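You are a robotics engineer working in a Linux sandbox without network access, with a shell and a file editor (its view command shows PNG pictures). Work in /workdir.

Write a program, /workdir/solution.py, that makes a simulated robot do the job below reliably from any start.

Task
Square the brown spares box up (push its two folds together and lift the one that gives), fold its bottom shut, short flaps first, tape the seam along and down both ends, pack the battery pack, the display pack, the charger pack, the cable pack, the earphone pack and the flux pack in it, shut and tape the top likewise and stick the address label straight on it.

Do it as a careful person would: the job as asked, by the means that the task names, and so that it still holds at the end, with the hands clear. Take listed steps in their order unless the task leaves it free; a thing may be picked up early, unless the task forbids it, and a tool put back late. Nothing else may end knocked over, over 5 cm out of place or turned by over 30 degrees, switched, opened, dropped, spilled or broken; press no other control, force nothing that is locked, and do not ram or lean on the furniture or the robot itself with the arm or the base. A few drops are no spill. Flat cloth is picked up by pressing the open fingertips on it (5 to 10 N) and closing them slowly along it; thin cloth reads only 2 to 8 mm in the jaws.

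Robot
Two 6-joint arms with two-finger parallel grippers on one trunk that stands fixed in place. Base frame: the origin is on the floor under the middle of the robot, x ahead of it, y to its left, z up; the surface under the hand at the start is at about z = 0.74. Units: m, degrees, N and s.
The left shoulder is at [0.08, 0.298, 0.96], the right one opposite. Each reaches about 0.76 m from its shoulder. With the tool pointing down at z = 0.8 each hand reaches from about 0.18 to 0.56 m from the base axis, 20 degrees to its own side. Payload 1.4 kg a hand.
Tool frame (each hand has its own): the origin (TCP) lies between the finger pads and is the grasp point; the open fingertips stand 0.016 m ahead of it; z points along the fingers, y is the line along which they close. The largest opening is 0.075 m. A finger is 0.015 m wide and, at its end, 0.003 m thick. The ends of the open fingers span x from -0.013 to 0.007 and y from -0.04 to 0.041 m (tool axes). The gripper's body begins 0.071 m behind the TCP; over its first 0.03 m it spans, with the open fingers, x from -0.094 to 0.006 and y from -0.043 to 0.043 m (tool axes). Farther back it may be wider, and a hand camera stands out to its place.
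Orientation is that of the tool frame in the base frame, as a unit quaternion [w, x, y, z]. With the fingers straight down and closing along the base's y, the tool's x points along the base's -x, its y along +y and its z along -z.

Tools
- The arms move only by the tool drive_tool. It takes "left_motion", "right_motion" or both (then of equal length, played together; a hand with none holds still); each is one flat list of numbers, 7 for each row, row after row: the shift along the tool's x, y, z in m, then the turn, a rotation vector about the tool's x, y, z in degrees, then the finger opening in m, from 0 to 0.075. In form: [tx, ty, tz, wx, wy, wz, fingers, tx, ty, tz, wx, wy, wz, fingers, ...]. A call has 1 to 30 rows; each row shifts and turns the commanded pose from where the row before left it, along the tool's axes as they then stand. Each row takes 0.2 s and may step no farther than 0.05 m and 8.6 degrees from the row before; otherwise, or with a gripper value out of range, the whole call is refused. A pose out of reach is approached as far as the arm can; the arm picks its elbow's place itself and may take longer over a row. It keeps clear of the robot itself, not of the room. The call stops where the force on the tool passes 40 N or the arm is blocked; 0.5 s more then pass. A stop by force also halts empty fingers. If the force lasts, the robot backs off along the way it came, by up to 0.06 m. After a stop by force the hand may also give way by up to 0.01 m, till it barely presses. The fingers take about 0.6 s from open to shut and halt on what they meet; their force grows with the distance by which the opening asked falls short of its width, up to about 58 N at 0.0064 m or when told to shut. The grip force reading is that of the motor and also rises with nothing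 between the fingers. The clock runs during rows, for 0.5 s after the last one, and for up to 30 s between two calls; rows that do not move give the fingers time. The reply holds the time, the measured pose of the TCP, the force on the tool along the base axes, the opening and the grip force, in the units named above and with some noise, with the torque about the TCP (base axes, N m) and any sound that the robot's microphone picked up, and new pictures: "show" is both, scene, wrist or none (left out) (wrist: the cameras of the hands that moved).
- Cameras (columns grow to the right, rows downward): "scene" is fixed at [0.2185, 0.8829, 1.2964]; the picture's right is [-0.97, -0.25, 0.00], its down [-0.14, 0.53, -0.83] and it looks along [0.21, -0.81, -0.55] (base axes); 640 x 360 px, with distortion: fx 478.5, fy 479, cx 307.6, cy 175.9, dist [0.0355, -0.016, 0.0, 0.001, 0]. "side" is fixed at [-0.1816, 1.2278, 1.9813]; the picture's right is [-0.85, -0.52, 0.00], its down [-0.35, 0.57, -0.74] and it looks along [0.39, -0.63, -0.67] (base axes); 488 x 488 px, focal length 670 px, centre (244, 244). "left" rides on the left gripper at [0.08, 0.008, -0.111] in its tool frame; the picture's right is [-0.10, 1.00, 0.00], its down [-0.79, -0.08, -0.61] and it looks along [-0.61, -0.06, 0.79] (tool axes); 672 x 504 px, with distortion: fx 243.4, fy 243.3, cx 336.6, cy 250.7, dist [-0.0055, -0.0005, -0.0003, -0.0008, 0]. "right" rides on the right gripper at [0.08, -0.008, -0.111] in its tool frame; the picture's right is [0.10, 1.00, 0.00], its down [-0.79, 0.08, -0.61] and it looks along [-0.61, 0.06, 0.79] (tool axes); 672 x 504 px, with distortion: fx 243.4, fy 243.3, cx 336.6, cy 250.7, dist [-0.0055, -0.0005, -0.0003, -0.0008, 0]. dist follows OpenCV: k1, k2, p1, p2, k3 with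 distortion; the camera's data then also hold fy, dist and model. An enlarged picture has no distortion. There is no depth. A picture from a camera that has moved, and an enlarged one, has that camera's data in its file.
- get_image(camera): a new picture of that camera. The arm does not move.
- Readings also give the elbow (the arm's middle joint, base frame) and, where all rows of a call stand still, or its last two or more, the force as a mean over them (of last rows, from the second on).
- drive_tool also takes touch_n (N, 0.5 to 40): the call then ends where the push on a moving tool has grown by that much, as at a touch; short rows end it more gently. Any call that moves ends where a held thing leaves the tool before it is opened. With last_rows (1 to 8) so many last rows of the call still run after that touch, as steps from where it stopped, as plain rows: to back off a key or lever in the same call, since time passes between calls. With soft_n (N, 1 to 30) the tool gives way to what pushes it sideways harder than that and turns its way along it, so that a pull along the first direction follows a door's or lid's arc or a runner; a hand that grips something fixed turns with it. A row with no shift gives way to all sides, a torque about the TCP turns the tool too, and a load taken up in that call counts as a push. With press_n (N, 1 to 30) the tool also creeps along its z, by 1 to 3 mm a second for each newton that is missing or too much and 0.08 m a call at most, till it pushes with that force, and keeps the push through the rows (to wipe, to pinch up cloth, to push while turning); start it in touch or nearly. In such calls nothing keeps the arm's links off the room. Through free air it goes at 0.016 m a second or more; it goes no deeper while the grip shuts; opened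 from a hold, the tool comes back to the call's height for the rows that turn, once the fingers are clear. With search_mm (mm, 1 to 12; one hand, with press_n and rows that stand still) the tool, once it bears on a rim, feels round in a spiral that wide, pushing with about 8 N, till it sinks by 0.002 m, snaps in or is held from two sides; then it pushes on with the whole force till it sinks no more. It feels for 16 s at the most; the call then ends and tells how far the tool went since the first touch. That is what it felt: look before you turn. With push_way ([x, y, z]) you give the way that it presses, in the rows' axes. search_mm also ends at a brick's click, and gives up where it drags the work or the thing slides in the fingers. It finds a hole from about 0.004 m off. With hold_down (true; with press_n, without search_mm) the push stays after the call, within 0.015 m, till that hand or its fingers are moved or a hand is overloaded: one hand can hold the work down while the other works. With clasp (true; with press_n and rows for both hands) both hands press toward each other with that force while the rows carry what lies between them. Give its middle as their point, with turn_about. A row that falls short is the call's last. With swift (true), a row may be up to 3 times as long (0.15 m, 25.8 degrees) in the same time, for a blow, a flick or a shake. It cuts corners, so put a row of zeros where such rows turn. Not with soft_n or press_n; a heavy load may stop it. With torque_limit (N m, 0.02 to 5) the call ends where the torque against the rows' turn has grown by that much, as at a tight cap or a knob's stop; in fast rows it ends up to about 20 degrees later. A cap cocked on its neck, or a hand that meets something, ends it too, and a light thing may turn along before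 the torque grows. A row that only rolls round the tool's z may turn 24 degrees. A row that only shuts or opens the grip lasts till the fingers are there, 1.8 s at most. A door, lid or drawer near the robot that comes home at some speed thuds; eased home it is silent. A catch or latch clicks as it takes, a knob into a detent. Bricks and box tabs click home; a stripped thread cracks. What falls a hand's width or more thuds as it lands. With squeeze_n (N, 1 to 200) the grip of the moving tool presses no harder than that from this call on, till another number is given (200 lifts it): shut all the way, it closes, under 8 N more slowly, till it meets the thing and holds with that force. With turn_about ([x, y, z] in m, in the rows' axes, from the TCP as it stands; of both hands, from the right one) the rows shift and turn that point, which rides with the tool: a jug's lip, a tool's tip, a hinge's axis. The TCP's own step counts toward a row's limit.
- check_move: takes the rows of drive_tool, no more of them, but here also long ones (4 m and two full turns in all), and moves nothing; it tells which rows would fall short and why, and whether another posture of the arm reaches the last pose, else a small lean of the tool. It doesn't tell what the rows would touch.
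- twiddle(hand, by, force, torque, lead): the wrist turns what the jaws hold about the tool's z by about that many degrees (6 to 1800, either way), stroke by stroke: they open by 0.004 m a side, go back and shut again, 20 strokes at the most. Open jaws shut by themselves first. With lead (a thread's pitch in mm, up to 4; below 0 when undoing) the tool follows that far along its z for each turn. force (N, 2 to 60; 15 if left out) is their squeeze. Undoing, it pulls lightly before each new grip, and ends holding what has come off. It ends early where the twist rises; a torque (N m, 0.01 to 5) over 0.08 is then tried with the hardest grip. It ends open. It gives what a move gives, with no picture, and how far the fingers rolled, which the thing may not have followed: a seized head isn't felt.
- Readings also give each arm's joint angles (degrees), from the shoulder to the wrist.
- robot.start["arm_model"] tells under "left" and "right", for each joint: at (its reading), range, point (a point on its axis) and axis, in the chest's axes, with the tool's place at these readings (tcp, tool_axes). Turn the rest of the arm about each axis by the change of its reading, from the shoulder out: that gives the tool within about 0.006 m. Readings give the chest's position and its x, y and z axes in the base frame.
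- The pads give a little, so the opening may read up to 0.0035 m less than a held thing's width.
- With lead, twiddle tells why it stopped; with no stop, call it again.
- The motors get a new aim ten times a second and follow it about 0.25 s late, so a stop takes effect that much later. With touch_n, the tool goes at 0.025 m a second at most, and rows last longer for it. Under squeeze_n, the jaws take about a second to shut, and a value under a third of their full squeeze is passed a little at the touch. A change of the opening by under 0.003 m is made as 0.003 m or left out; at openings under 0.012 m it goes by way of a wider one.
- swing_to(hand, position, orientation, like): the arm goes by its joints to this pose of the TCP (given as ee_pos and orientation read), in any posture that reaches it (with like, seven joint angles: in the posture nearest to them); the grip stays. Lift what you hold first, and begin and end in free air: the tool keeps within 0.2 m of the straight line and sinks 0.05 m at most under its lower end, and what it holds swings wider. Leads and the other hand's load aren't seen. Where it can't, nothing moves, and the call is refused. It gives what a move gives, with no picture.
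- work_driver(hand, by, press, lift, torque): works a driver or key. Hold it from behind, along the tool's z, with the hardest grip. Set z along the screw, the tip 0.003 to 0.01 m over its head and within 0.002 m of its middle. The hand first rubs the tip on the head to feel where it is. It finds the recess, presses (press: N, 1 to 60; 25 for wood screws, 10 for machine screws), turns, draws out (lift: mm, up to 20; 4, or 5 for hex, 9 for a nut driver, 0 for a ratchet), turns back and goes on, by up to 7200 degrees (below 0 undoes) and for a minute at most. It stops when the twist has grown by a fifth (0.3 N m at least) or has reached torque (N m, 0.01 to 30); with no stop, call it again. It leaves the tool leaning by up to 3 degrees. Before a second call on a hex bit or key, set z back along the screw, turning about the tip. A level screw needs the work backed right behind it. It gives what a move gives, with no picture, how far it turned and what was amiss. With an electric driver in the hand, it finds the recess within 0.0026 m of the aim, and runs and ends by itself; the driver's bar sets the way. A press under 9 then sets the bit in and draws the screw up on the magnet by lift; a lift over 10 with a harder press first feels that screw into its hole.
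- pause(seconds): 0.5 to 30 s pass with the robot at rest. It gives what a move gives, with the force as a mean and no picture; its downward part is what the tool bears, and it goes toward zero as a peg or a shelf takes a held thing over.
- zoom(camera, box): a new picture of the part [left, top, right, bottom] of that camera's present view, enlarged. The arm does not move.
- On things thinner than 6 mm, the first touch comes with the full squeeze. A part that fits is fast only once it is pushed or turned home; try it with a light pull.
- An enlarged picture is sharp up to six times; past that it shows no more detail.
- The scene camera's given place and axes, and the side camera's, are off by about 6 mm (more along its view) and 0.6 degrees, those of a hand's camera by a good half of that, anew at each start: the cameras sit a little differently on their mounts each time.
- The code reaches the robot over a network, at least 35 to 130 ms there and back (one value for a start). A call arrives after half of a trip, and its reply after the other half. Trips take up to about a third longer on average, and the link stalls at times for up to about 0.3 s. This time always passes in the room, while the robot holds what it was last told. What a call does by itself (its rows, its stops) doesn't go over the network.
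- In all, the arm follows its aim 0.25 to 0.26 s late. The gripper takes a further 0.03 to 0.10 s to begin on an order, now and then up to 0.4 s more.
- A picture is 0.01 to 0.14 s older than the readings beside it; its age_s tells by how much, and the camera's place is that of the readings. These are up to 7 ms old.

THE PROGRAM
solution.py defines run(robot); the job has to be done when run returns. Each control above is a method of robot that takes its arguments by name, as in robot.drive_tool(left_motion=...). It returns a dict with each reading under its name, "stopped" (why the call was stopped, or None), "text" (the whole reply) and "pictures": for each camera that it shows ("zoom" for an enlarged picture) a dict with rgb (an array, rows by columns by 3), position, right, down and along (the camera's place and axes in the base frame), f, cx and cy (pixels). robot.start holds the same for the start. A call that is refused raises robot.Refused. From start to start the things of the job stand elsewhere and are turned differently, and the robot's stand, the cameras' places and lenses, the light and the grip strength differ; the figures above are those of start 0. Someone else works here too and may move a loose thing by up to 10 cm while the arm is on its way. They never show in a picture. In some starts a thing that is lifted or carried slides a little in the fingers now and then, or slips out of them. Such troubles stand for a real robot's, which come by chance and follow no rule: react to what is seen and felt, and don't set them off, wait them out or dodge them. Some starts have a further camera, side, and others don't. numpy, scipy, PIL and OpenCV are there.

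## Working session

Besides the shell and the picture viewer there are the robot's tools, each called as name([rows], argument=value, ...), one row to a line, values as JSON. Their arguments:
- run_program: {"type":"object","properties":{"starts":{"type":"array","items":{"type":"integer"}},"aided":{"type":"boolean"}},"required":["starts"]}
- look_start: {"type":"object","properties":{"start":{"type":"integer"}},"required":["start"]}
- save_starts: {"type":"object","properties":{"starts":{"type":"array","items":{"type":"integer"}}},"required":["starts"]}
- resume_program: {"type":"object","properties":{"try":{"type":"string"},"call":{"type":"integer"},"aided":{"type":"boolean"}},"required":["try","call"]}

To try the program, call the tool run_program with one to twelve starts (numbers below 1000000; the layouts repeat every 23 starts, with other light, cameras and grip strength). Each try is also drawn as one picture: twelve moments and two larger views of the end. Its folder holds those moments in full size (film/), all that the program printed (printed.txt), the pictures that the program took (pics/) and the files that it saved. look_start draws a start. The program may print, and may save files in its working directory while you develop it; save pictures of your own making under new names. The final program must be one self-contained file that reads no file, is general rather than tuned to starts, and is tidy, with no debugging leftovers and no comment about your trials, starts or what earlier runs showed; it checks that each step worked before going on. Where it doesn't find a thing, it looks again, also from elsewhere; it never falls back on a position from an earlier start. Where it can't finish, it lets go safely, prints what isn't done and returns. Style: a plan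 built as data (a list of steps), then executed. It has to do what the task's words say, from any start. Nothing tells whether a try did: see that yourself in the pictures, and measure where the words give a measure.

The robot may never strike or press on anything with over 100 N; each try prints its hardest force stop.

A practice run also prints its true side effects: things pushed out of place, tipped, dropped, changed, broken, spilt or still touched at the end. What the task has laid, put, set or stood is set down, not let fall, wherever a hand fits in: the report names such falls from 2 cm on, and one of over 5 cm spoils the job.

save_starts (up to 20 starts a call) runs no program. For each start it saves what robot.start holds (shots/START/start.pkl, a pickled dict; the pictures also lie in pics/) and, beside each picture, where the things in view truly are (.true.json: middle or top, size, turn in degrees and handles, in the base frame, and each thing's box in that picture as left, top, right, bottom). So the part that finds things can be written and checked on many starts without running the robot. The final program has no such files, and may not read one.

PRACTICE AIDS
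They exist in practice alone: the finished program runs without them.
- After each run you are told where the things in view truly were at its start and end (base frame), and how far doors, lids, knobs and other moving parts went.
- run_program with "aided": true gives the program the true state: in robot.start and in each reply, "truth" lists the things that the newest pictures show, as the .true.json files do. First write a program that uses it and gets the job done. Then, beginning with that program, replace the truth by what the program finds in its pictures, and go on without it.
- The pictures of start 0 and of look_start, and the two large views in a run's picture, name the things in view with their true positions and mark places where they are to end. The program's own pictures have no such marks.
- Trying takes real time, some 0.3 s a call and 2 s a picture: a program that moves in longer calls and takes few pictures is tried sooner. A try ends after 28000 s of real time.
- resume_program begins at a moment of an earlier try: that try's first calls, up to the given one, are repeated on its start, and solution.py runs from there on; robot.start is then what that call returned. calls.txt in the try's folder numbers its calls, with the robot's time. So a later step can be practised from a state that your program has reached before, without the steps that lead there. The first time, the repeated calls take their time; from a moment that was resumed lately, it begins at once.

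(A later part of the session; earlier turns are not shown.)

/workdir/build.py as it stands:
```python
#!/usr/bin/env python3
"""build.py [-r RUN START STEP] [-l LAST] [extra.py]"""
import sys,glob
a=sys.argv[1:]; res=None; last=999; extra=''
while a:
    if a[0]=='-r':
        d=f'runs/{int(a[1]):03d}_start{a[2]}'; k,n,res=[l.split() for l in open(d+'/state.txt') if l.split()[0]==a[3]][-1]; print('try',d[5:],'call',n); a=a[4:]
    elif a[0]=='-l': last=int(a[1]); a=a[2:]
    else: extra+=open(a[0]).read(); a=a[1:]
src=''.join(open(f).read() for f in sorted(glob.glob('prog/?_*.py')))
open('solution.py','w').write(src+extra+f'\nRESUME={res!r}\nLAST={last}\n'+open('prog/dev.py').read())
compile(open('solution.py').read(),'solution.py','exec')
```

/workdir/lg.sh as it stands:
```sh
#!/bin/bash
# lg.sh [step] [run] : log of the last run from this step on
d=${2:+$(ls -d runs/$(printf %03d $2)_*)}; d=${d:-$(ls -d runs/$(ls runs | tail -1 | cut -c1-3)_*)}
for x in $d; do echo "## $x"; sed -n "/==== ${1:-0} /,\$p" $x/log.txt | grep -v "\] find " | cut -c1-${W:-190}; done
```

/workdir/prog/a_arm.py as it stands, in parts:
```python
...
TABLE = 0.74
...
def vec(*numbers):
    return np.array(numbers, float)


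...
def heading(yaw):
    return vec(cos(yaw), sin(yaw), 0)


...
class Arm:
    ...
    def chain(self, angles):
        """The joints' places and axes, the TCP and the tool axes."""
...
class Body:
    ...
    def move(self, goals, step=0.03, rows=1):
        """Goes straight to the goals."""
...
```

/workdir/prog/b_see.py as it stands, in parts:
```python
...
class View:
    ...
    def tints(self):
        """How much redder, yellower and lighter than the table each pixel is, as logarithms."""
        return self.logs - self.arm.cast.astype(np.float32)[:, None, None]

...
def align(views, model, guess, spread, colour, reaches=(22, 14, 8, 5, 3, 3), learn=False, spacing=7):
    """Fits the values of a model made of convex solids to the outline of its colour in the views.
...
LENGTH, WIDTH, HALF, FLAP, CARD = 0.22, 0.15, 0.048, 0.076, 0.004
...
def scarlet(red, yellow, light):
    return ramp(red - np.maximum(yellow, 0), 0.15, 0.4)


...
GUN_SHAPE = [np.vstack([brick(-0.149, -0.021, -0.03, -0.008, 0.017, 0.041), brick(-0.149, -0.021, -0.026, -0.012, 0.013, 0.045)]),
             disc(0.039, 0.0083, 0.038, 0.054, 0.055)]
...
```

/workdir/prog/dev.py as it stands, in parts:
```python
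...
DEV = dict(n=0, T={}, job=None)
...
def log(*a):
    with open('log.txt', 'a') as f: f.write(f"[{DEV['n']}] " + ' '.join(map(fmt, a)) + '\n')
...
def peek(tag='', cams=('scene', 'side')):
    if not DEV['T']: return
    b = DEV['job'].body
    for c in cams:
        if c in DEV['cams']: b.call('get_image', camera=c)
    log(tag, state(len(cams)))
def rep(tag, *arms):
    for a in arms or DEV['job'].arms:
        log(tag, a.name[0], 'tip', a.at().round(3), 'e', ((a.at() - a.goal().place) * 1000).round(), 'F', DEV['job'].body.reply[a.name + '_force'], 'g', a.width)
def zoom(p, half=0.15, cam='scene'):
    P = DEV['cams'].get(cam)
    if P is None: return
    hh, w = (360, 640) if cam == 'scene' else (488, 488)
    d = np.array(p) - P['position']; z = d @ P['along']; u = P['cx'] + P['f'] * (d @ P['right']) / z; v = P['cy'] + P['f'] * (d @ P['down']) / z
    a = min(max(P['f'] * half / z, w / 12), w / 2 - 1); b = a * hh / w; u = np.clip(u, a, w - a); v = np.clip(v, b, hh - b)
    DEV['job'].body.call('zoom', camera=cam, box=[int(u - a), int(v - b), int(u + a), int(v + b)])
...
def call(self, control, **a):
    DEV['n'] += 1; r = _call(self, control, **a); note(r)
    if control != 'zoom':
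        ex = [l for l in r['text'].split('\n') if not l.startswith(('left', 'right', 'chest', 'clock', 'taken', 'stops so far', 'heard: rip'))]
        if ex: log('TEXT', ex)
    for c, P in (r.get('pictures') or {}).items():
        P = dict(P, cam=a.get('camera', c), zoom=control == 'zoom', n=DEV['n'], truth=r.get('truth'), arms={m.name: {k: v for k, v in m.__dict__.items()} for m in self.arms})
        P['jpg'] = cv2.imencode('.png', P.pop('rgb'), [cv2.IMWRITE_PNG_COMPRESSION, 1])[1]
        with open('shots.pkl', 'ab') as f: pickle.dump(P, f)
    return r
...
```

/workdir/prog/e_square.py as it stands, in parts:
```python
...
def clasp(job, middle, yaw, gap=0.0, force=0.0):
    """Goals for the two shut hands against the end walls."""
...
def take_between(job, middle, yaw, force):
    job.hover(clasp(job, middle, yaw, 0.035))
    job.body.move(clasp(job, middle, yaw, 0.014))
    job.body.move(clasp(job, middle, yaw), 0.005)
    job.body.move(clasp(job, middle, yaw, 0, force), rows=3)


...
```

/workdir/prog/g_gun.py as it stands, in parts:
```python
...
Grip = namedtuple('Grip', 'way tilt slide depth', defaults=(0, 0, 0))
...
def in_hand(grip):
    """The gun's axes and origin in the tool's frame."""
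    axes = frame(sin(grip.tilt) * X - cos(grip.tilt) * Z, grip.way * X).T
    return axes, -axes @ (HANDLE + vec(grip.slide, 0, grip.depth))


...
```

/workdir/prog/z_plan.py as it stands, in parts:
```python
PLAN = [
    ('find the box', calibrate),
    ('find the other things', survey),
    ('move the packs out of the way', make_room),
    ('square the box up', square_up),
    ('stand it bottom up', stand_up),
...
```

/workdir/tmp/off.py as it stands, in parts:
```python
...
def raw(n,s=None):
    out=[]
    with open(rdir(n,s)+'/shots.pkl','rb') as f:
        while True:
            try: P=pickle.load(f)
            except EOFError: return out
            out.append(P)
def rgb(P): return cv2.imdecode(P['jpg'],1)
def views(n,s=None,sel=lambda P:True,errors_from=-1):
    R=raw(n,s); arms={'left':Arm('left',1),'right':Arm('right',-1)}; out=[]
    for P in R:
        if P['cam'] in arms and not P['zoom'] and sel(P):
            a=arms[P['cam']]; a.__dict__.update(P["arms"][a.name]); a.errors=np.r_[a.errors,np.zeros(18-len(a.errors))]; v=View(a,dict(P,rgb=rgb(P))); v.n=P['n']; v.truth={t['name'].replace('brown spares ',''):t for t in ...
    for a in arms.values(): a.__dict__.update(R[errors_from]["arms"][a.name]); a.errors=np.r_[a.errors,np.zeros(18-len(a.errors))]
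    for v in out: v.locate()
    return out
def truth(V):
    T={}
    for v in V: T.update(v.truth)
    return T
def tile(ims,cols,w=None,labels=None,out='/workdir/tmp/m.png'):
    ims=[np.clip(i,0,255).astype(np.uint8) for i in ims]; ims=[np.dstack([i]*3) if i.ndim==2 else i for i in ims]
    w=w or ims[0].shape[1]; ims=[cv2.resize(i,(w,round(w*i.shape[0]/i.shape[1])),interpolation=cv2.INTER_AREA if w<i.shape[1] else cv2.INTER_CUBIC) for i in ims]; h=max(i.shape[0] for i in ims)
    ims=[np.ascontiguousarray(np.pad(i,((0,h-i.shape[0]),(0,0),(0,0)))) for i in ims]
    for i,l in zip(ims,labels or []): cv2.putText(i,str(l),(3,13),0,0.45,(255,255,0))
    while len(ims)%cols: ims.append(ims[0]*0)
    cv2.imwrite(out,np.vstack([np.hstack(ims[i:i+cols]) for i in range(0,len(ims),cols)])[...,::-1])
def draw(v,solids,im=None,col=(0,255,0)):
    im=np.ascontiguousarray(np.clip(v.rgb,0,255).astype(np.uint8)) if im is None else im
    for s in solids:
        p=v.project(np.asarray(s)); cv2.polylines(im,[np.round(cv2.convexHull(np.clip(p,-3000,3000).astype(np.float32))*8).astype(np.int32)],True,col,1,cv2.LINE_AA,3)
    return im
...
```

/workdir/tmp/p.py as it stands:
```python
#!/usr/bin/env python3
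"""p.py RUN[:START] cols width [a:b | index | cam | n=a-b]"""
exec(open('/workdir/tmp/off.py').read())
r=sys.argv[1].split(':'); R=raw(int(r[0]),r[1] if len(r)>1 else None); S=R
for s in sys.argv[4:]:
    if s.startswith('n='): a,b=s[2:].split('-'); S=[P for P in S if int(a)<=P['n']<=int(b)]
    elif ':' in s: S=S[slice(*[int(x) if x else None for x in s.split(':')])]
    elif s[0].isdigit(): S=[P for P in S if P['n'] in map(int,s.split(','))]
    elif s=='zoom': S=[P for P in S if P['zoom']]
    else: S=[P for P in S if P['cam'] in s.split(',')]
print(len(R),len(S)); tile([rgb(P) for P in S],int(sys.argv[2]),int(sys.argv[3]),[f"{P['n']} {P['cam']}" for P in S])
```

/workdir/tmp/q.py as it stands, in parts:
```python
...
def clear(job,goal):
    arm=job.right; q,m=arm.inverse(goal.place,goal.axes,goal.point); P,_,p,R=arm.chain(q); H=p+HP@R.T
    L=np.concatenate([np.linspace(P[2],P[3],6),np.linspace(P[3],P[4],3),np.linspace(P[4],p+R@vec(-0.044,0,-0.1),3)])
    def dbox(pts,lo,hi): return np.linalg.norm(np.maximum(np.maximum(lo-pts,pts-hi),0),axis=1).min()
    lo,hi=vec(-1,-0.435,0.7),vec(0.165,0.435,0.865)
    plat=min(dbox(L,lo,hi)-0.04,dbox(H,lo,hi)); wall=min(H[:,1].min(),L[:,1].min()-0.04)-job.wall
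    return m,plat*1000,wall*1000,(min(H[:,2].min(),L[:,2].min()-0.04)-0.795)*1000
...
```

```bash
cd /workdir; python3 - <<'E'
p='/workdir/prog/dev.py'; s=open(p).read()
s=s.replace("        if ex: log('TEXT', ex)","        ex = [l for l in ex if not (l.startswith('hardest') and l in DEV.setdefault('seen', set()))]; DEV.setdefault('seen', set()).update(ex)\n        if ex: log('TEXT', ex)")
open(p,'w').write(s)
E
for s in 0 1 9; do echo "## $s"; sed -n '/==== 2 /,/==== 4 /p' runs/079_start$s/log.txt | grep -v "\] find\|\] arc\|hardest\|\]  T:\|\] F[0-9]" | cut -c1-170; done; grep -m1 -B3 hardest runs/079_start9/log.txt | cut -c1-170
```

```text
## 0
[52] ==== 2 move the packs out of the way  clock 93.2
[56] clear display [0.3576 0.2708 25.69] (90 9) [0.348 0.524 -172.8]
[62] pick l tip [0.351 0.287 0.757] e [-1 0 1] F (-3.4 1 1) g 0.0722
[75] now [0.3499 0.5233 6.961] (0.35 0.525 0.752) 0
[79] clear battery [0.6368 0.1705 22.05] None None
[79] way [[0.636 0.172] [0.6 0.208] [0.564 0.22] [0.528 0.224] [0.492 0.256]] [0.472 0.284 0]
[84] dragged l tip [0.466 0.283 0.759] e [1 -2 1] F (3.7 0.2 0.3) g 0
[89] now [0.4663 0.2834 31.83] (0.468 0.287 0.751) 0
[89] done T: c= front=[0.378, 0.088, 0.742] yaw=-87.0 tilt=0 th=[2.0]  cpu 1.302
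[89] ==== 3 square the box up  clock 172.2
[92] lying [0.3771 0.009731 -87.85 2.023] 0.912 228 T: c= front=[0.378, 0.088, 0.742] yaw=-87.0 tilt=0 th=[2.0] 
[130] lying [0.3788 0.03969 -86.16 49.46] 0.8514 189 T: c= front=[0.38, 0.091, 0.742] yaw=-86.0 tilt=0 th=[49.4] 
[137] nest l tip [0.367 0.203 0.737] e [-1 1 -1] F (-1.9 1.4 7) g 0
[137] nest r tip [0.388 -0.094 0.852] e [-0 -3 2] F (-0.4 -4.4 5.6) g 0.0302
[140] 108 l tip [0.367 0.202 0.738] e [-1 0 -0] F (0.7 5.2 6.7) g 0
[140] 108 r tip [0.377 0.03 0.883] e [-3 6 1] F (-3.1 -4.1 3.2) g 0.0298
[145] free l tip [0.361 0.353 0.839] e [3 1 1] F (-2.1 -1.8 1.1) g 0
[145] free r tip [0.376 0.035 0.878] e [-3 6 -3] F (-2.8 -2.4 4.5) g 0.0301
[148] most r tip [0.373 0.098 0.848] e [-2 9 10] F (-3.5 -5.5 7.4) g 0.0298
[159] lying [0.3729 0.08516 -85.71 92.74] 0.9506 231 T: c= front=[0.376, 0.087, 0.742] yaw=-85.0 tilt=0 th=[92.6] 
[159] done T: c= front=[0.376, 0.087, 0.742] yaw=-85.0 tilt=0 th=[92.6]  cpu 2.078
[159] ==== 4 stand it bottom up  clock 263.8
## 1
[50] ==== 2 move the packs out of the way  clock 83
[54] clear earphone [0.4741 0.2481 87.82] (90 9) [0.3 0.52 -168]
[58] pick l tip [0.459 0.248 0.761] e [2 -0 0] F (1.2 0.4 0.8) g 0.07
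[70] now [0.3017 0.5209 13.15] (0.301 0.515 0.755) 0
[70] done T: c= front=[0.335, 0.049, 0.742] yaw=-59.0 tilt=0 th=[]  cpu 0.6621
[70] ==== 3 square the box up  clock 132.8
[73] lying [0.3745 -0.01072 -59.19 1.891] 0.7992 199 T: c= front=[0.335, 0.049, 0.742] yaw=-59.0 tilt=0 th=[2.0] 
[82] lying [0.3903 -0.01467 -87.41 1.977] 0.8945 246 T: c= front=[0.385, 0.053, 0.742] yaw=-88.0 tilt=0 th=[2.0] 
[131] lying [0.3896 0.01639 -86.4 48.6] 0.911 215 T: c= front=[0.385, 0.059, 0.742] yaw=-87.0 tilt=0 th=[48.9] 
[138] nest l tip [0.38 0.183 0.737] e [1 3 -1] F (-0.9 2.8 7.4) g 0
[138] nest r tip [0.399 -0.114 0.851] e [1 1 2] F (-0.4 -2.8 3.8) g 0.03
[141] 108 l tip [0.38 0.183 0.738] e [1 3 -0] F (-1.9 3.4 5.3) g 0
[141] 108 r tip [0.391 0.006 0.885] e [1 7 2] F (-3.6 -2.8 1.6) g 0.0298
[146] free l tip [0.374 0.331 0.838] e [5 2 -0] F (-3.1 -2.2 1) g 0
[146] free r tip [0.39 0.013 0.881] e [-0 6 0] F (-2.7 -3.7 4.6) g 0.03
[149] most r tip [0.387 0.074 0.847] e [0 7 10] F (-4.6 -6.1 7.1) g 0.0296
[160] lying [0.3838 0.06232 -86.06 92.58] 0.9623 204 T: c= front=[0.382, 0.055, 0.742] yaw=-86.0 tilt=0 th=[92.4] 
[160] done T: c= front=[0.382, 0.055, 0.742] yaw=-86.0 tilt=0 th=[92.4]  cpu 2.65
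[160] ==== 4 stand it bottom up  clock 235.5
## 9
[52] ==== 2 move the packs out of the way  clock 64.1
[56] clear charger [0.721 0.1954 68.2] None None
[56] way [[0.72 0.196] [0.7 0.2] [0.704 0.224] [0.704 0.248] [0.684 0.272] [0.66 0.288]] [0.656 0.288 0]
[62] dragged l tip [0.66 0.288 0.778] e [4 -2 3] F (6.1 0.9 1.7) g 0
[67] now [0.6584 0.2837 76.06] (0.649 0.287 0.758) 0
[67] done T: c= front=[0.521, 0.133, 0.742] yaw=-98.0 tilt=0 th=[2.0]  cpu 0.6095
[67] ==== 3 square the box up  clock 100.5
[70] lying [0.5187 0.05785 -98.87 2.351] 0.8794 226 T: c= front=[0.521, 0.133, 0.742] yaw=-98.0 tilt=0 th=[2.0] 
[79] lying [0.4601 0.0626 -86.85 2.06] 0.861 223 T: c= front=[0.447, 0.137, 0.742] yaw=-87.0 tilt=0 th=[2.0] 
[88] lying [0.4529 0.06431 -85.35 2.073] 0.8532 215 T: c= front=[0.438, 0.138, 0.742] yaw=-85.0 tilt=0 th=[2.0] 
[112] REACH right squeeze move 1 2 -20 [34 62 28 86 92 29]
[113] REACH right squeeze move 1 2 -31 [36 62 28 86 92 31]
[114] REACH right squeeze move 1 2 -31 [36 62 28 86 92 31]
[115] REACH right squeeze move 1 2 -42 [38 62 28 86 92 33]
[116] REACH right squeeze move 1 2 -45 [38 62 28 86 92 34]
[117] REACH right squeeze move 1 2 -54 [40 63 28 85 92 35]
[119] REACH right squeeze move 1 2 -42 [38 62 28 86 92 33]
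[120] REACH right squeeze move 1 2 -25 [35 62 28 86 92 30]
[121] REACH right squeeze move 1 2 -8 [32 62 28 86 92 27]
[130] lying [0.445 0.09099 -84.64 47.54] 0.8527 191 T: c= front=[0.433, 0.143, 0.742] yaw=-84.0 tilt=0 th=[47.0] 
[137] nest l tip [0.43 0.259 0.741] e [1 4 -0] F (0.5 4.1 9.4) g 0
[137] nest r tip [0.459 -0.039 0.85] e [2 1 3] F (0.9 -1.8 3) g 0.0302
[140] 108 l tip [0.43 0.258 0.741] e [1 3 0] F (2.4 6.3 6.4) g 0
[140] 108 r tip [0.446 0.091 0.887] e [-0 10 5] F (-6 -5.7 0.6) g 0.031
[145] free l tip [0.42 0.407 0.842] e [5 3 1] F (-3.9 -3.4 0) g 0
[145] free r tip [0.446 0.09 0.884] e [-0 8 3] F (-3.8 -3.7 4.5) g 0.0313
[148] most r tip [0.438 0.145 0.85] e [-2 3 13] F (4.9 0 9.3) g 0.031
[159] lying [0.442 0.1292 -87.16 93.69] 0.8762 184 T: c= front=[0.434, 0.125, 0.742] yaw=-87.0 tilt=0 th=[92.5] 
[159] done T: c= front=[0.434, 0.125, 0.742] yaw=-87.0 tilt=0 th=[92.5]  cpu 2.806
[159] ==== 4 stand it bottom up  clock 217.6
[40] fine ([0.5184 0.05584 -98.44 2] [9.999e-05 9.997e-05 0.01997 0.009987] 0.8918 2719)
[40] done T: c= front=[0.521, 0.133, 0.742] yaw=-98.0 tilt=0 th=[2.0]  cpu 3.645
[40] ==== 1 find the other things  clock 46.1
[42] TEXT (the right forearm leant on something, up to 43 N hardest press of base, trunk or arm so far: 42 N stopped in row 23 (right hand): the arm was blocked (forearm 
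```

```bash
cd /workdir; python3 - <<'E'
exec(open('tmp/off.py').read())
ims=[];lab=[]
for s,ns in ((0,(165,166,168)),(1,(166,167,169)),(9,(165,166,168))):
    R=[P for P in raw(79,s) if P['n'] in ns and P['cam']=='scene']
    ims+=[rgb(P) for P in R[:2]]; lab+=[f"{s}:{P['n']}" for P in R[:2]]
R=[P for P in raw(79,22) if P['n']==376]; 
tile(ims+[rgb(R[0])[60:440]],3,480,lab+['22'])
E
```

```text
(no output)
```

View /workdir/tmp/m.png

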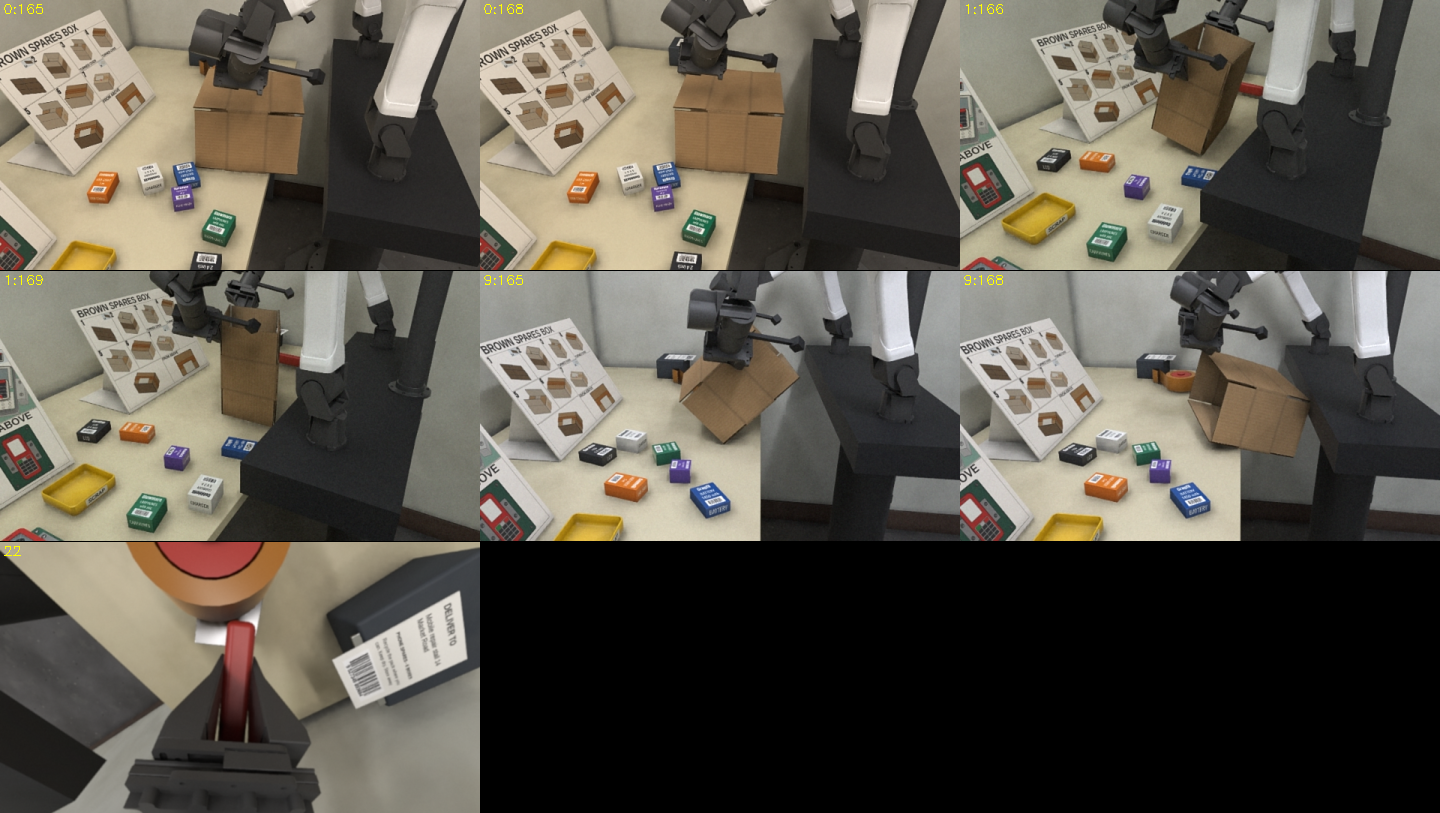

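```bash
cd /workdir; cat > tmp/x.py <<'E'
def exp(job):
    x, y, yaw, _ = job.box
    pivot = vec(x, y, TABLE + CARD + WIDTH / 2) - 0.033 * heading(yaw + 90)
    take_between(job, pivot, yaw, 4)
    rep('clasp'); peek(); zoom(pivot,0.2)
    for h in (0.01,0.02,0.03,0.045,0.06,0.08,0.1,0.12):
        job.body.move(clasp(job, pivot + h * Z, yaw, 0, 4), 0.01)
        rep(h); peek(); zoom(pivot+h*Z/2,0.2)
PLAN[4]=('exp',exp)
E
./build.py -r 79 0 4 -l 5 tmp/x.py; grep -A8 "==== 1" runs/079_start9/log.txt | grep -v "\] find" | cut -c1-420; python3 - <<'E'
exec(open('tmp/off.py').read())
for P in raw(79,9):
    if P['cam']=='right' and 40<P['n']<53: print(P['n'],P['arms']['right']['reading'].round(),P['arms']['right']['wanted'].round())
E
```

```text
try 079_start0 call 159
[40] ==== 1 find the other things  clock 46.1
[42] TEXT (the right forearm leant on something, up to 43 N hardest press of base, trunk or arm so far: 42 N stopped in row 23 (right hand): the arm was blocked (forearm on something outside); the commanded pose is now the measured one)
[45] TEXT (the right forearm leant on something, up to 7 N hardest press of base, trunk or arm so far: 42 N)
[46] TEXT (the right forearm leant on something, up to 6 N hardest press of base, trunk or arm so far: 42 N)
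[47] TEXT (the right forearm leant on something, up to 6 N hardest press of base, trunk or arm so far: 42 N)
[50] TEXT (hardest press of base, trunk or arm so far: 42 N)
44 [ 48. -30. 139.  19. 137. -96.] [ 48. -31. 139.  17. 136. -96.]
49 [ 45.  13. 108.  67. 139. -55.] [ 44.  12. 107.  66. 138. -54.]
52 [  7.  15.  80.  81.  82. -31.] [  7.  15.  79.  79.  81. -30.]
```

resume_program(try="079_start0", call=159, aided=true)

```text
start 0: the program ran to its end; ended at 286 s after 39 calls; force stops 0; side effects: none; picture: runs/080_start0/film.png
truly, at the start (base frame, m): brown spares box middle [0.38, 0.088, 0.742], turned -88.0 degrees; battery pack middle [0.638, 0.177, 0.751], turned 23.0 degrees; brown spares box inside top [0.337, 0.086, 0.818], turned -88.0 degrees; display pack middle [0.36, 0.274, 0.752], turned -154.0 degrees; charger pack middle [0.541, 0.328, 0.758], turned 38.0 degrees; cable pack middle [0.631, 0.374, 0.754], turned -170.0 degrees; earphone pack middle [0.352, 0.425, 0.755], turned 172.0 degrees; flux pack middle [0.45, 0.366, 0.756], turned -152.0 degrees; address label middle [0.606, -0.405, 0.815], turned -83.0 degrees; brown spares box back bottom flap middle [0.3, -0.066, 0.751], turned to 0.0 degrees (shut 90.0, open 0.0); brown spares box back wall middle [0.386, -0.062, 0.751], turned to 178.0 degrees (shut 90.0, open 0.0); brown spares box front bottom flap middle [0.293, 0.084, 0.742], turned to 0.0 degrees (shut 90.0, open 0.0); brown spares box left bottom flap middle [0.296, 0.119, 0.748], turned to 0.0 degrees (shut 90.0, open 0.0); brown spares box left wall middle [0.378, 0.123, 0.748], turned to 2.0 degrees (shut 90.0, open 0.0); brown spares box back top flap middle [0.472, -0.058, 0.751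], turned to 0.0 degrees (shut 90.0, open 0.0); brown spares box front top flap middle [0.466, 0.091, 0.742], turned to 0.0 degrees (shut 90.0, open 0.0)
truly, at the end (base frame, m): brown spares box middle [0.368, 0.123, 0.742], turned -85.0 degrees; battery pack middle [0.468, 0.291, 0.751], turned 32.0 degrees; brown spares box inside top [0.326, 0.12, 0.818], turned -85.0 degrees; display pack middle [0.35, 0.525, 0.752], turned 7.0 degrees; charger pack middle [0.541, 0.328, 0.758], turned 38.0 degrees; cable pack middle [0.631, 0.374, 0.754], turned -170.0 degrees; earphone pack middle [0.352, 0.425, 0.755], turned 172.0 degrees; flux pack middle [0.45, 0.366, 0.756], turned -152.0 degrees; address label middle [0.606, -0.405, 0.815], turned -83.0 degrees; brown spares box back wall middle [0.37, 0.097, 0.893], turned to 100.2 degrees (shut 90.0, open 0.0); brown spares box back bottom flap middle [0.284, 0.089, 0.893], turned to 0.0 degrees (shut 90.0, open 0.0); brown spares box right wall middle [0.379, -0.001, 0.817], turned to 79.8 degrees (shut 90.0, open 0.0); brown spares box left wall middle [0.36, 0.222, 0.818], turned to 79.8 degrees (shut 90.0, open 0.0); brown spares box right bottom flap middle [0.297, -0.008, 0.817], turned to -0.0 degrees (shut 90.0, open 0.0); brown spares box left bottom flap middle [0.277, 0.214, 0.818], turned to 0.0 degrees (shut 90.0, open 0.0); brown spares box right top flap middle [0.461, 0.006, 0.817], turned to -0.0 degrees (shut 90.0, open 0.0)
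truly, parts that move: brown spares box back bottom flap turns from 90 (shut) to 0 (open) degrees: 0 at the start, 0 to 0 on the way, 0 at the end; brown spares box back wall turns from 90 (shut) to 0 (open) degrees: 178 at the start, 45 to 178 on the way, 100.2 at the end; brown spares box front bottom flap turns from 90 (shut) to 0 (open) degrees: 0 at the start, 0 to 0.4 on the way, 0.4 at the end; brown spares box left bottom flap turns from 90 (shut) to 0 (open) degrees: 0 at the start, 0 to 0 on the way, 0 at the end; brown spares box left wall turns from 90 (shut) to 0 (open) degrees: 2 at the start, 2 to 135 on the way, 79.8 at the end; brown spares box back top flap turns from 90 (shut) to 0 (open) degrees: 0 at the start, 0 to 0 on the way, 0 at the end; brown spares box front top flap turns from 90 (shut) to 0 (open) degrees: 0 at the start, 0 to 0.1 on the way, 0.1 at the end; brown spares box left top flap turns from 90 (shut) to 0 (open) degrees: 0 at the start, 0 to 0.6 on the way, 0.6 at the end
```

```bash
cd /workdir; ./lg.sh 4 80 | cut -c1-130; python3 tmp/p.py 80 3 440 zoom
```

```text
## runs/080_start0
[159] ==== 4 exp  clock 263.8
[163] clasp l tip [0.329 0.196 0.819] e [-2 -0 0] F (-3.3 4.2 0.8) g 0
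[163] clasp r tip [0.346 -0.032 0.817] e [-2 -1 -2] F (-2.7 -5.1 1.8) g 0
[165]  T: c= front=[0.374, 0.09, 0.742] yaw=-85.0 tilt=0 th=[89.1] 
[167] 0.01 l tip [0.331 0.196 0.83] e [-1 0 1] F (-0.5 2.8 -2.7) g 0
[167] 0.01 r tip [0.346 -0.032 0.825] e [-3 -1 -4] F (0 -2.8 -2.7) g 0
[169]  T: c= front=[0.369, 0.097, 0.749] yaw=-85.0 tilt=3 th=[84.5] 
[171] 0.02 l tip [0.33 0.196 0.84] e [-1 0 1] F (-0.6 2.9 -3.1) g 0
[171] 0.02 r tip [0.345 -0.032 0.836] e [-3 -1 -3] F (-0.6 -2.6 -3.7) g 0
[173]  T: c= front=[0.369, 0.097, 0.751] yaw=-84.0 tilt=5 th=[79.8] 
[175] 0.03 l tip [0.329 0.19 0.855] e [-3 -6 6] F (-0.1 2.3 -1.3) g 0
[175] 0.03 r tip [0.347 -0.029 0.847] e [-1 2 -2] F (0.4 -2.2 -3.4) g 0
[177]  T: c= front=[0.37, 0.106, 0.757] yaw=-84.0 tilt=8 th=[71.0] 
[179] 0.045 l tip [0.328 0.191 0.869] e [-3 -6 5] F (0.2 0.4 -2.1) g 0
[179] 0.045 r tip [0.348 -0.027 0.864] e [-0 4 0] F (0.2 -0.8 -3.7) g 0
[181]  T: c= front=[0.37, 0.106, 0.762] yaw=-83.0 tilt=11 th=[69.5] 
[183] 0.06 l tip [0.33 0.191 0.885] e [-2 -6 6] F (0.7 0.6 -2.1) g 0
[183] 0.06 r tip [0.349 -0.027 0.878] e [0 4 -1] F (-0.1 -1.2 -3.1) g 0
[185]  T: c= front=[0.37, 0.106, 0.764] yaw=-83.0 tilt=12 th=[69.6] 
[187] 0.08 l tip [0.331 0.191 0.904] e [-1 -6 5] F (-0.1 -0.6 -2.4) g 0
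[187] 0.08 r tip [0.35 -0.025 0.901] e [2 6 2] F (0.9 0.1 -2.4) g 0
[189]  T: c= front=[0.368, 0.123, 0.742] yaw=-85.0 tilt=0 th=[79.8] 
[191] 0.1 l tip [0.33 0.191 0.924] e [-2 -5 5] F (0.3 0.1 -2.8) g 0
[191] 0.1 r tip [0.35 -0.025 0.922] e [2 6 3] F (0.1 0.8 -2.4) g 0
[193]  T: c= front=[0.368, 0.123, 0.742] yaw=-85.0 tilt=0 th=[79.8] 
[195] 0.12 l tip [0.33 0.191 0.944] e [-2 -6 5] F (0 0 -2) g 0
[195] 0.12 r tip [0.35 -0.024 0.942] e [2 7 3] F (0.1 -0.1 -2.2) g 0
[197]  T: c= front=[0.368, 0.123, 0.742] yaw=-85.0 tilt=0 th=[79.8] 
[198] done T: c= front=[0.368, 0.123, 0.742] yaw=-85.0 tilt=0 th=[79.8]  cpu 0.7118
27 9
```

View /workdir/tmp/m.png

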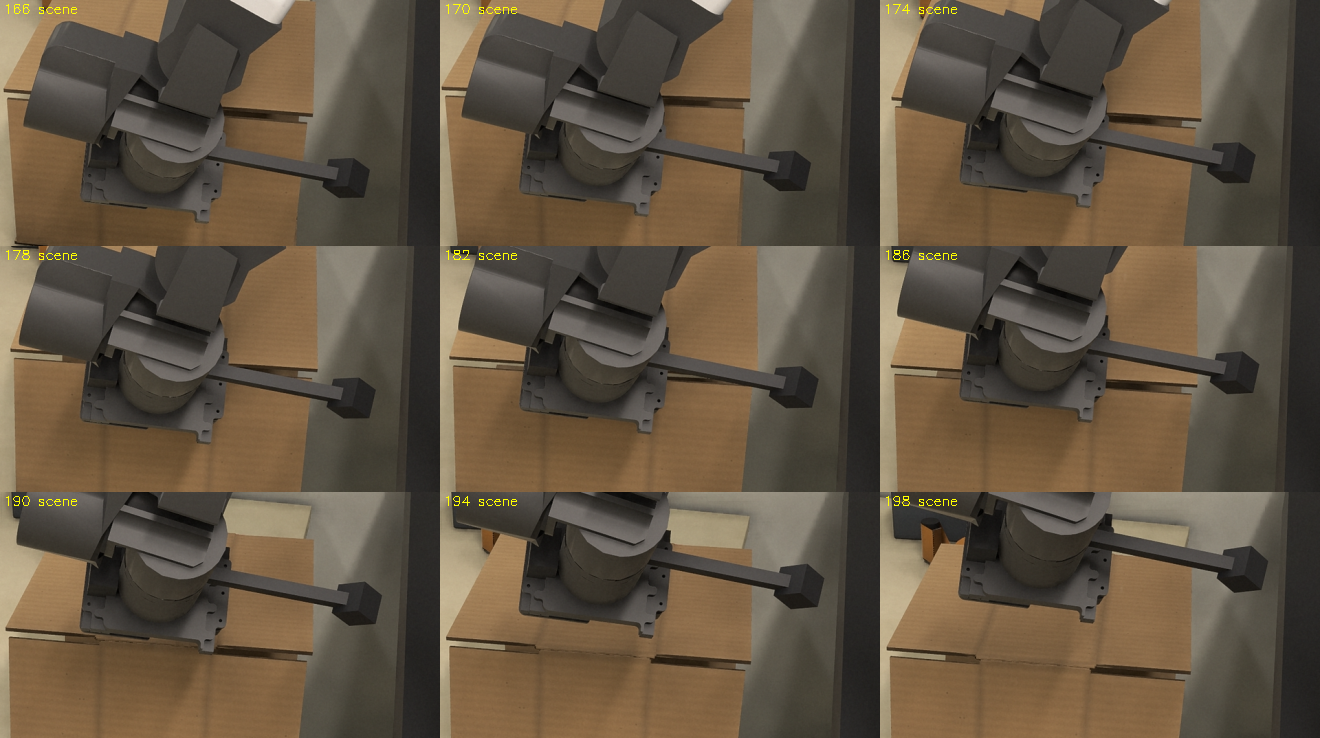

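```bash
cd /workdir; python3 - <<'E'
exec(open('tmp/off.py').read())
ims=[]
for r,s,n in ((79,22,376),(77,22,None)):
    V=views(r,s,sel=lambda P:P['cam']=='right' and P['arms']['right']['load'] is not None)
    for view in V[:1]+V[3:4]:
        place, axes = view.arm.chain(view.reading+view.arm.errors[:6])[2:]
        def hub(tilt, slide, depth, aside):
            own, origin = in_hand(Grip(1, tilt, slide, depth))
            return [place + (origin + (GUN_SHAPE[1] + aside * Y) @ own.T) @ axes.T]
        fit = align([view], hub, (8,0,0, 0), (10, 0.01, 0.002, 0.002), scarlet, (60, 40, 22, 14, 8, 5, 3, 3)); print(view.n,fit[:4],view.arm.cast)
        ims+=[draw(view,hub(*fit.values),draw(view,hub(8,0,0,0)),(255,255,0))[:300,150:530],scarlet(*view.tints())[:300,150:530]*255]
tile(ims,4,340)
E
```

```text
376 (array([10.5185, -0.0051, -0.    ,  0.0001]), array([8.097 , 0.0047, 0.002 , 0.0014]), np.float64(0.11764705882352941), np.int64(6)) [0.0592 0.1607 5.3563]
380 (array([10.0122,  0.0014, -0.0001,  0.0001]), array([1.8644, 0.0025, 0.0019, 0.0015]), np.float64(0.8103448275862069), np.int64(47)) [0.0593 0.1609 5.3519]
436 (array([8.7399, 0.0016, 0.    , 0.0003]), array([1.8286, 0.0023, 0.0019, 0.0014]), np.float64(0.847457627118644), np.int64(50)) [0.0593 0.1609 5.3519]
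```

View /workdir/tmp/m.png

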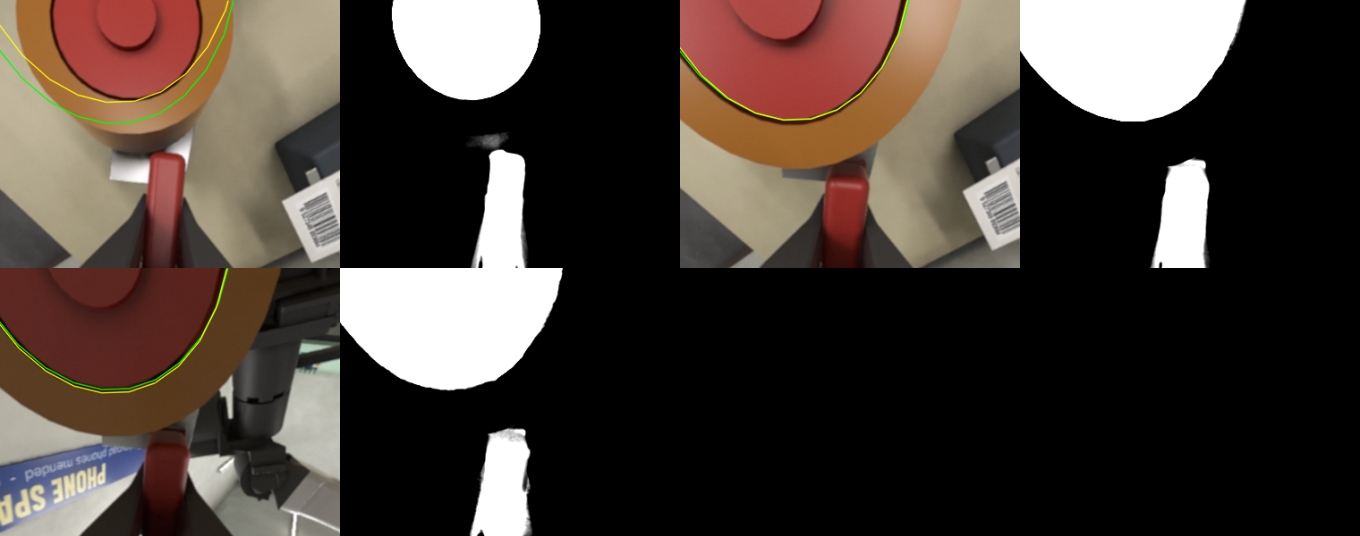

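```bash
cd /workdir; python3 - <<'E'
exec(open('tmp/off.py').read())
for P in raw(79,22):
    if P['n']>=371:
        for t in P['truth'] or []:
            if 'gun' in t['name']: print(P['n'],P['cam'],{k:v for k,v in t.items() if k!='box'})
V=views(79,22,sel=lambda P:P['n']==376); view=V[0]
place, axes = view.arm.chain(view.reading+view.arm.errors[:6])[2:]; print(place)
def hub(tilt, slide, depth, aside):
    own, origin = in_hand(Grip(1, tilt, slide, depth))
    return [place + (origin + (GUN_SHAPE[1] + aside * Y) @ own.T) @ axes.T]
for t0 in (-40,-20,8,30,50):
    print(t0,align([view], hub, (t0,0,0, 0), (10, 0.01, 0.004, 0.002), scarlet, (60, 40, 22, 14, 8, 5, 3, 3))[:4])
E
grep -h "grip (\|lifted\|grip r" runs/07[0-9]_start22/log.txt | cut -c1-120 | head -50; tail -12 runs/079_start22/calls.txt | cut -c1-150
```

```text
371 right {'name': 'red tape gun', 'centre': [0.485, -0.351, 0.769], 'size': [0.307, 0.125, 0.058], 'yaw': 49.0, 'tilt': 0, 'foot_top_z': [0.74, 0.798], 'handles': [[0.437, -0.433, 0.769]]}
376 right {'name': 'red tape gun', 'centre': [0.483, -0.345, 0.833], 'size': [0.307, 0.125, 0.058], 'yaw': 50.0, 'tilt': 22, 'foot_top_z': [0.747, 0.919], 'handles': [[0.441, -0.423, 0.867]]}
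377 scene {'name': 'red tape gun', 'centre': [0.483, -0.345, 0.833], 'size': [0.307, 0.125, 0.058], 'yaw': 50.0, 'tilt': 22, 'foot_top_z': [0.747, 0.919], 'handles': [[0.44, -0.423, 0.867]]}
378 side {'name': 'red tape gun', 'centre': [0.483, -0.345, 0.833], 'size': [0.307, 0.125, 0.058], 'yaw': 50.0, 'tilt': 22, 'foot_top_z': [0.746, 0.919], 'handles': [[0.44, -0.423, 0.867]]}
[ 0.4595 -0.3947  0.868 ]
-40 (array([-40.,   0.,   0.,   0.]), array([10.   ,  0.01 ,  0.004,  0.002]), np.float64(0.0), np.int64(0))
-20 (array([-20.,   0.,   0.,   0.]), array([10.   ,  0.01 ,  0.004,  0.002]), np.float64(0.0), np.int64(0))
8 (array([10.7794, -0.0037,  0.0001,  0.0004]), array([8.5885, 0.0047, 0.004 , 0.0015]), np.float64(0.19230769230769232), np.int64(10))
30 (array([41.6548,  0.0023,  0.0021,  0.0002]), array([2.3372, 0.0029, 0.0036, 0.0014]), np.float64(0.5116279069767442), np.int64(22))
50 (array([44.1123,  0.0024,  0.0011,  0.0003]), array([2.1117, 0.0027, 0.0033, 0.0014]), np.float64(0.5681818181818182), np.int64(25))
[290] grip r tip [0.425 -0.368 0.754] e [-2 3 10] F (-1.4 1.3 7.4) g 0.0219
[291] lifted r tip [0.427 -0.37 0.851] e [1 0 -3] F (0.8 0.1 -6.2) g 0.0219
[378] grip r tip [0.455 -0.397 0.745] e [0 -1 0] F (-0.4 0.3 2.6) g 0.0219
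[379] lifted r tip [0.456 -0.394 0.852] e [2 2 -2] F (0.4 0.2 -5.8) g 0.0219
[382] grip ([7.597 0.001618 -0.0002427 0.0009188] [1.79 0.002441 0.001877 0.001482] 0.8167 49) 0.0219
[393] grip ([6.868 0.002277 -0.0002848 4.859e-05] [1.704 0.002444 0.001836 0.001316] 1 62) 0.0219
[410] grip ([7.388 0.002121 -0.0003712 0.0008241] [1.717 0.002435 0.001831 0.001342] 0.9516 59) 0.0219
[438] grip ([7.291 0.001721 -0.0004057 6.919e-05] [1.719 0.002295 0.001844 0.001348] 0.9355 58) 0.0219
[446] grip ([7.092 0.00162 -0.0004519 0.0001316] [1.722 0.002313 0.001841 0.00135] 0.9355 58) 0.0219
[454] grip ([7.009 0.001698 -0.0005187 4.06e-06] [1.773 0.002247 0.001842 0.001454] 0.9839 61) 0.0219
[473] grip ([7.229 0.001777 -0.0005562 -0.0001471] [1.816 0.002253 0.001854 0.001491] 0.9839 61) 0.0219
[378] grip r tip [0.455 -0.397 0.745] e [0 -2 1] F (0.5 0.9 2.3) g 0.0219
[379] lifted r tip [0.455 -0.394 0.853] e [1 2 -1] F (0 0.4 -6.5) g 0.0219
[380] grip ([9.885 0.0003896 -0.0001137 0.0003663] [1.862 0.002473 0.001897 0.001485] 0.8571 48) 0.0219
[407] grip ([9.253 0.001566 -5.551e-05 0.0001648] [1.823 0.002439 0.001868 0.001319] 0.8475 50) 0.0219
[424] grip ([8.846 0.001079 -0.0001058 0.0003726] [1.816 0.002425 0.001867 0.00135] 0.8475 50) 0.0219
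[378] grip r tip [0.455 -0.396 0.745] e [0 0 0] F (0.1 -0.3 4.5) g 0.0219
[379] lifted r tip [0.456 -0.396 0.852] e [1 -0 -2] F (-0.4 0.1 -5.9) g 0.0219
[380] grip ([10.19 0.001487 -0.0001163 7.089e-06] [1.877 0.002481 0.0019 0.001485] 0.8276 48) 0.0219
[395] grip ([9.312 0.00237 -0.0002352 0.0002629] [1.835 0.002414 0.001874 0.001321] 0.8475 50) 0.0219
[413] grip ([9.464 0.00252 -0.000384 0.0006955] [1.793 0.002373 0.00186 0.001354] 0.8333 50) 0.0219
[432] grip ([9.377 0.002253 -0.0005123 0.0002748] [1.817 0.002295 0.001871 0.001356] 0.8333 50) 0.0219
[440] grip ([9.303 0.002113 -0.0006724 0.000454] [1.83 0.002332 0.001863 0.001353] 0.8833 53) 0.0219
[448] grip ([9.322 0.002208 -0.000824 0.0002738] [1.887 0.002261 0.001868 0.001469] 0.85 51) 0.0219
[464] grip ([9.632 0.002031 -0.0008086 -8.705e-05] [1.92 0.002298 0.001878 0.001501] 0.8475 50) 0.0219
[378] grip r tip [0.455 -0.397 0.744] e [-0 -1 0] F (-1 0.8 1.6) g 0.0219
[379] lifted r tip [0.456 -0.395 0.852] e [1 1 -2] F (-0.4 -0.1 -5.6) g 0.0219
[380] grip ([9.003 -0.0002739 -0.0001869 0.0003364] [1.864 0.002472 0.001904 0.001486] 0.8772 50) 0.0219
[395] grip ([19.28 -0.0004902 4.928e-05 0.0008802] [2.156 0.002639 0.001922 0.001331] 0.8163 40) 0.0219
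[412] grip ([19.36 0.0001039 1.574e-05 0.001409] [2.132 0.00245 0.001916 0.001367] 0.8163 40) 0.0219
[434] grip ([19.29 -0.0003816 -0.0001178 0.0009488] [2.123 0.00232 0.001917 0.001369] 0.8163 40) 0.0219
[442] grip ([19.14 -0.0007031 -0.0002303 0.0009504] [2.133 0.002363 0.00192 0.001368] 0.8163 40) 0.0219
[450] grip ([19.16 -0.0008551 -0.0003672 0.0006039] [2.182 0.002352 0.00192 0.001482] 0.8163 40) 0.0219
[469] grip ([19.52 -0.001158 -0.0005024 0.0004058] [2.184 0.002372 0.001919 0.0015] 0.8163 40) 0.0219
[378] grip r tip [0.456 -0.396 0.745] e [0 -0 1] F (-1.2 1.3 2.9) g 0.0219
[379] lifted r tip [0.457 -0.395 0.853] e [2 1 -2] F (-0.4 -0.1 -5.7) g 0.0219
[380] grip ([10.55 0.002076 -0.0001026 0.0002679] [1.865 0.002475 0.001889 0.001484] 0.8276 48) 0.0219
[395] grip ([11.08 0.002914 -0.0003625 0.0009427] [1.971 0.002488 0.001911 0.001317] 0.8136 48) 0.0219
[414] grip ([9.644 0.003094 -0.0002928 0.0001904] [1.791 0.002353 0.001861 0.001349] 0.8197 50) 0.0219
[436] grip ([9.736 0.00282 -0.0001847 8.542e-05] [1.766 0.00227 0.001853 0.001356] 0.8525 52) 0.0219
[444] grip ([9.668 0.002811 -4.209e-05 2.014e-05] [1.8 0.002308 0.001859 0.001354] 0.8361 51) 0.0219
[452] grip ([9.503 0.002834 1.188e-05 1.965e-05] [1.861 0.002231 0.001863 0.001471] 0.8361 51) 0.0219
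[471] grip ([9.633 0.002971 6.321e-05 -0.0002287] [1.887 0.002265 0.001871 0.001502] 0.85 51) 0.0219
[378] grip r tip [0.455 -0.396 0.745] e [0 0 1] F (-2 2.3 1.5) g 0.0219
[379] lifted r tip [0.456 -0.396 0.853] e [2 -0 -2] F (-0.3 -0.2 -5.4) g 0.0219
[380] grip ([10.2 0.00143 -9.465e-05 -0.0002568] [1.869 0.002477 0.001899 0.001485] 0.8276 48) 0.0219
[395] grip ([9.335 0.002681 -7.989e-05 0.0001909] [1.844 0.002419 0.00187 0.001318] 0.8644 51) 0.0219
[414] grip ([9.298 0.002009 -0.0002256 0.0002545] [1.801 0.002381 0.00186 0.00135] 0.8667 52) 0.0219
[436] grip ([9.469 0.002018 -0.0003207 4.06e-05] [1.774 0.002285 0.001857 0.001355] 0.9 54) 0.0219
[444] grip ([9.201 0.001981 -0.0003888 0.0001945] [1.783 0.002311 0.001855 0.001354] 0.9 54) 0.0219
367 547.3 s drive_tool
368 547.4 s get_image
369 553.9 s drive_tool
370 555.9 s drive_tool
371 556.0 s get_image
372 557.0 s drive_tool
373 558.5 s drive_tool
374 559.9 s drive_tool
375 561.8 s drive_tool
376 562.0 s get_image
377 562.1 s get_image
378 562.2 s get_image
```

```bash
cd /workdir; cat > tmp/g.py <<'E'
exec(open('tmp/off.py').read())
ims=[]
for r,s in ((79,22),(77,22),(76,22)):
    V=views(r,s,sel=lambda P:P['cam']=='right' and P['arms']['right']['load'] is not None)
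    for view in V[:1]+V[2:3]+V[5:6]:
        place, axes = view.arm.chain(view.reading+view.arm.errors[:6])[2:]
        view.clear[:310]=1
        def hub(tilt, slide, depth, aside):
            own, origin = in_hand(Grip(1, tilt, slide, depth))
            return [place + (origin + (solid + aside * Y) @ own.T) @ axes.T for solid in GUN_SHAPE]
        fits = [align([view], hub, (t0,0,d0, 0), (10, 0.01, 0.01, 0.002), scarlet, (60, 40, 22, 14, 8, 5, 3, 3),spacing=4) for t0,d0 in ((8,0),(25,0.012),(45,0.02))]
        fit=max(fits,key=lambda f:f.share); t=view.truth.get('red tape gun')
        own, origin = in_hand(Grip(1,*fit.values[:3])); e=[((vec(*p)-(place+axes@(origin+own@q)))@axes*1000).round() for p,q in ((t['centre'],vec(0,0,0.029)),(t['handles'][0],vec(-0.094,-0.018,0.029)))]
        print(r,view.n,fit.values,fit.spread,[round(f.share,2) for f in fits],e)
        ims+=[draw(view,hub(*fit.values))[:340,150:530]]
tile(ims,4,340)
E
python3 tmp/g.py
```

```text
79 376 [33.5513 -0.0045  0.0169  0.001 ] [1.5832 0.0018 0.0029 0.0013] [np.float64(0.29), np.float64(0.74), np.float64(0.74)] [array([5., 6., 7.]), array([ 4.,  5., 10.])]
77 380 [11.5931  0.0023 -0.0019  0.0001] [1.2142 0.0022 0.0022 0.0015] [np.float64(0.63), np.float64(0.64), np.float64(0.28)] [array([9., 6., 2.]), array([8., 5., 8.])]
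77 414 [8.7239 0.0025 0.0002 0.0002] [0.8565 0.0022 0.0021 0.0013] [np.float64(0.66), np.float64(0.66), np.float64(0.19)] [array([  6., -11.,   4.]), array([  5., -11.,   6.])]
77 452 [8.7367 0.0015 0.003  0.0007] [1.1964 0.0021 0.0025 0.0015] [np.float64(0.59), np.float64(0.59), np.float64(0.26)] [array([11., -5.,  6.]), array([12., -5.,  7.])]
76 380 [11.581   0.0021  0.0009  0.0004] [1.1052 0.0022 0.0021 0.0015] [np.float64(0.58), np.float64(0.71), np.float64(0.27)] [array([ 9.,  6., -0.]), array([8., 5., 5.])]
76 414 [8.0302 0.0009 0.0017 0.0002] [0.5966 0.0022 0.0019 0.0013] [np.float64(0.72), np.float64(0.74), np.float64(0.17)] [array([  5., -11.,   2.]), array([  5., -11.,   3.])]
76 452 [16.7261  0.0068 -0.0051  0.0007] [0.5928 0.002  0.0021 0.0015] [np.float64(0.58), np.float64(0.6), np.float64(0.25)] [array([15., -6.,  8.]), array([12., -4., 22.])]
```

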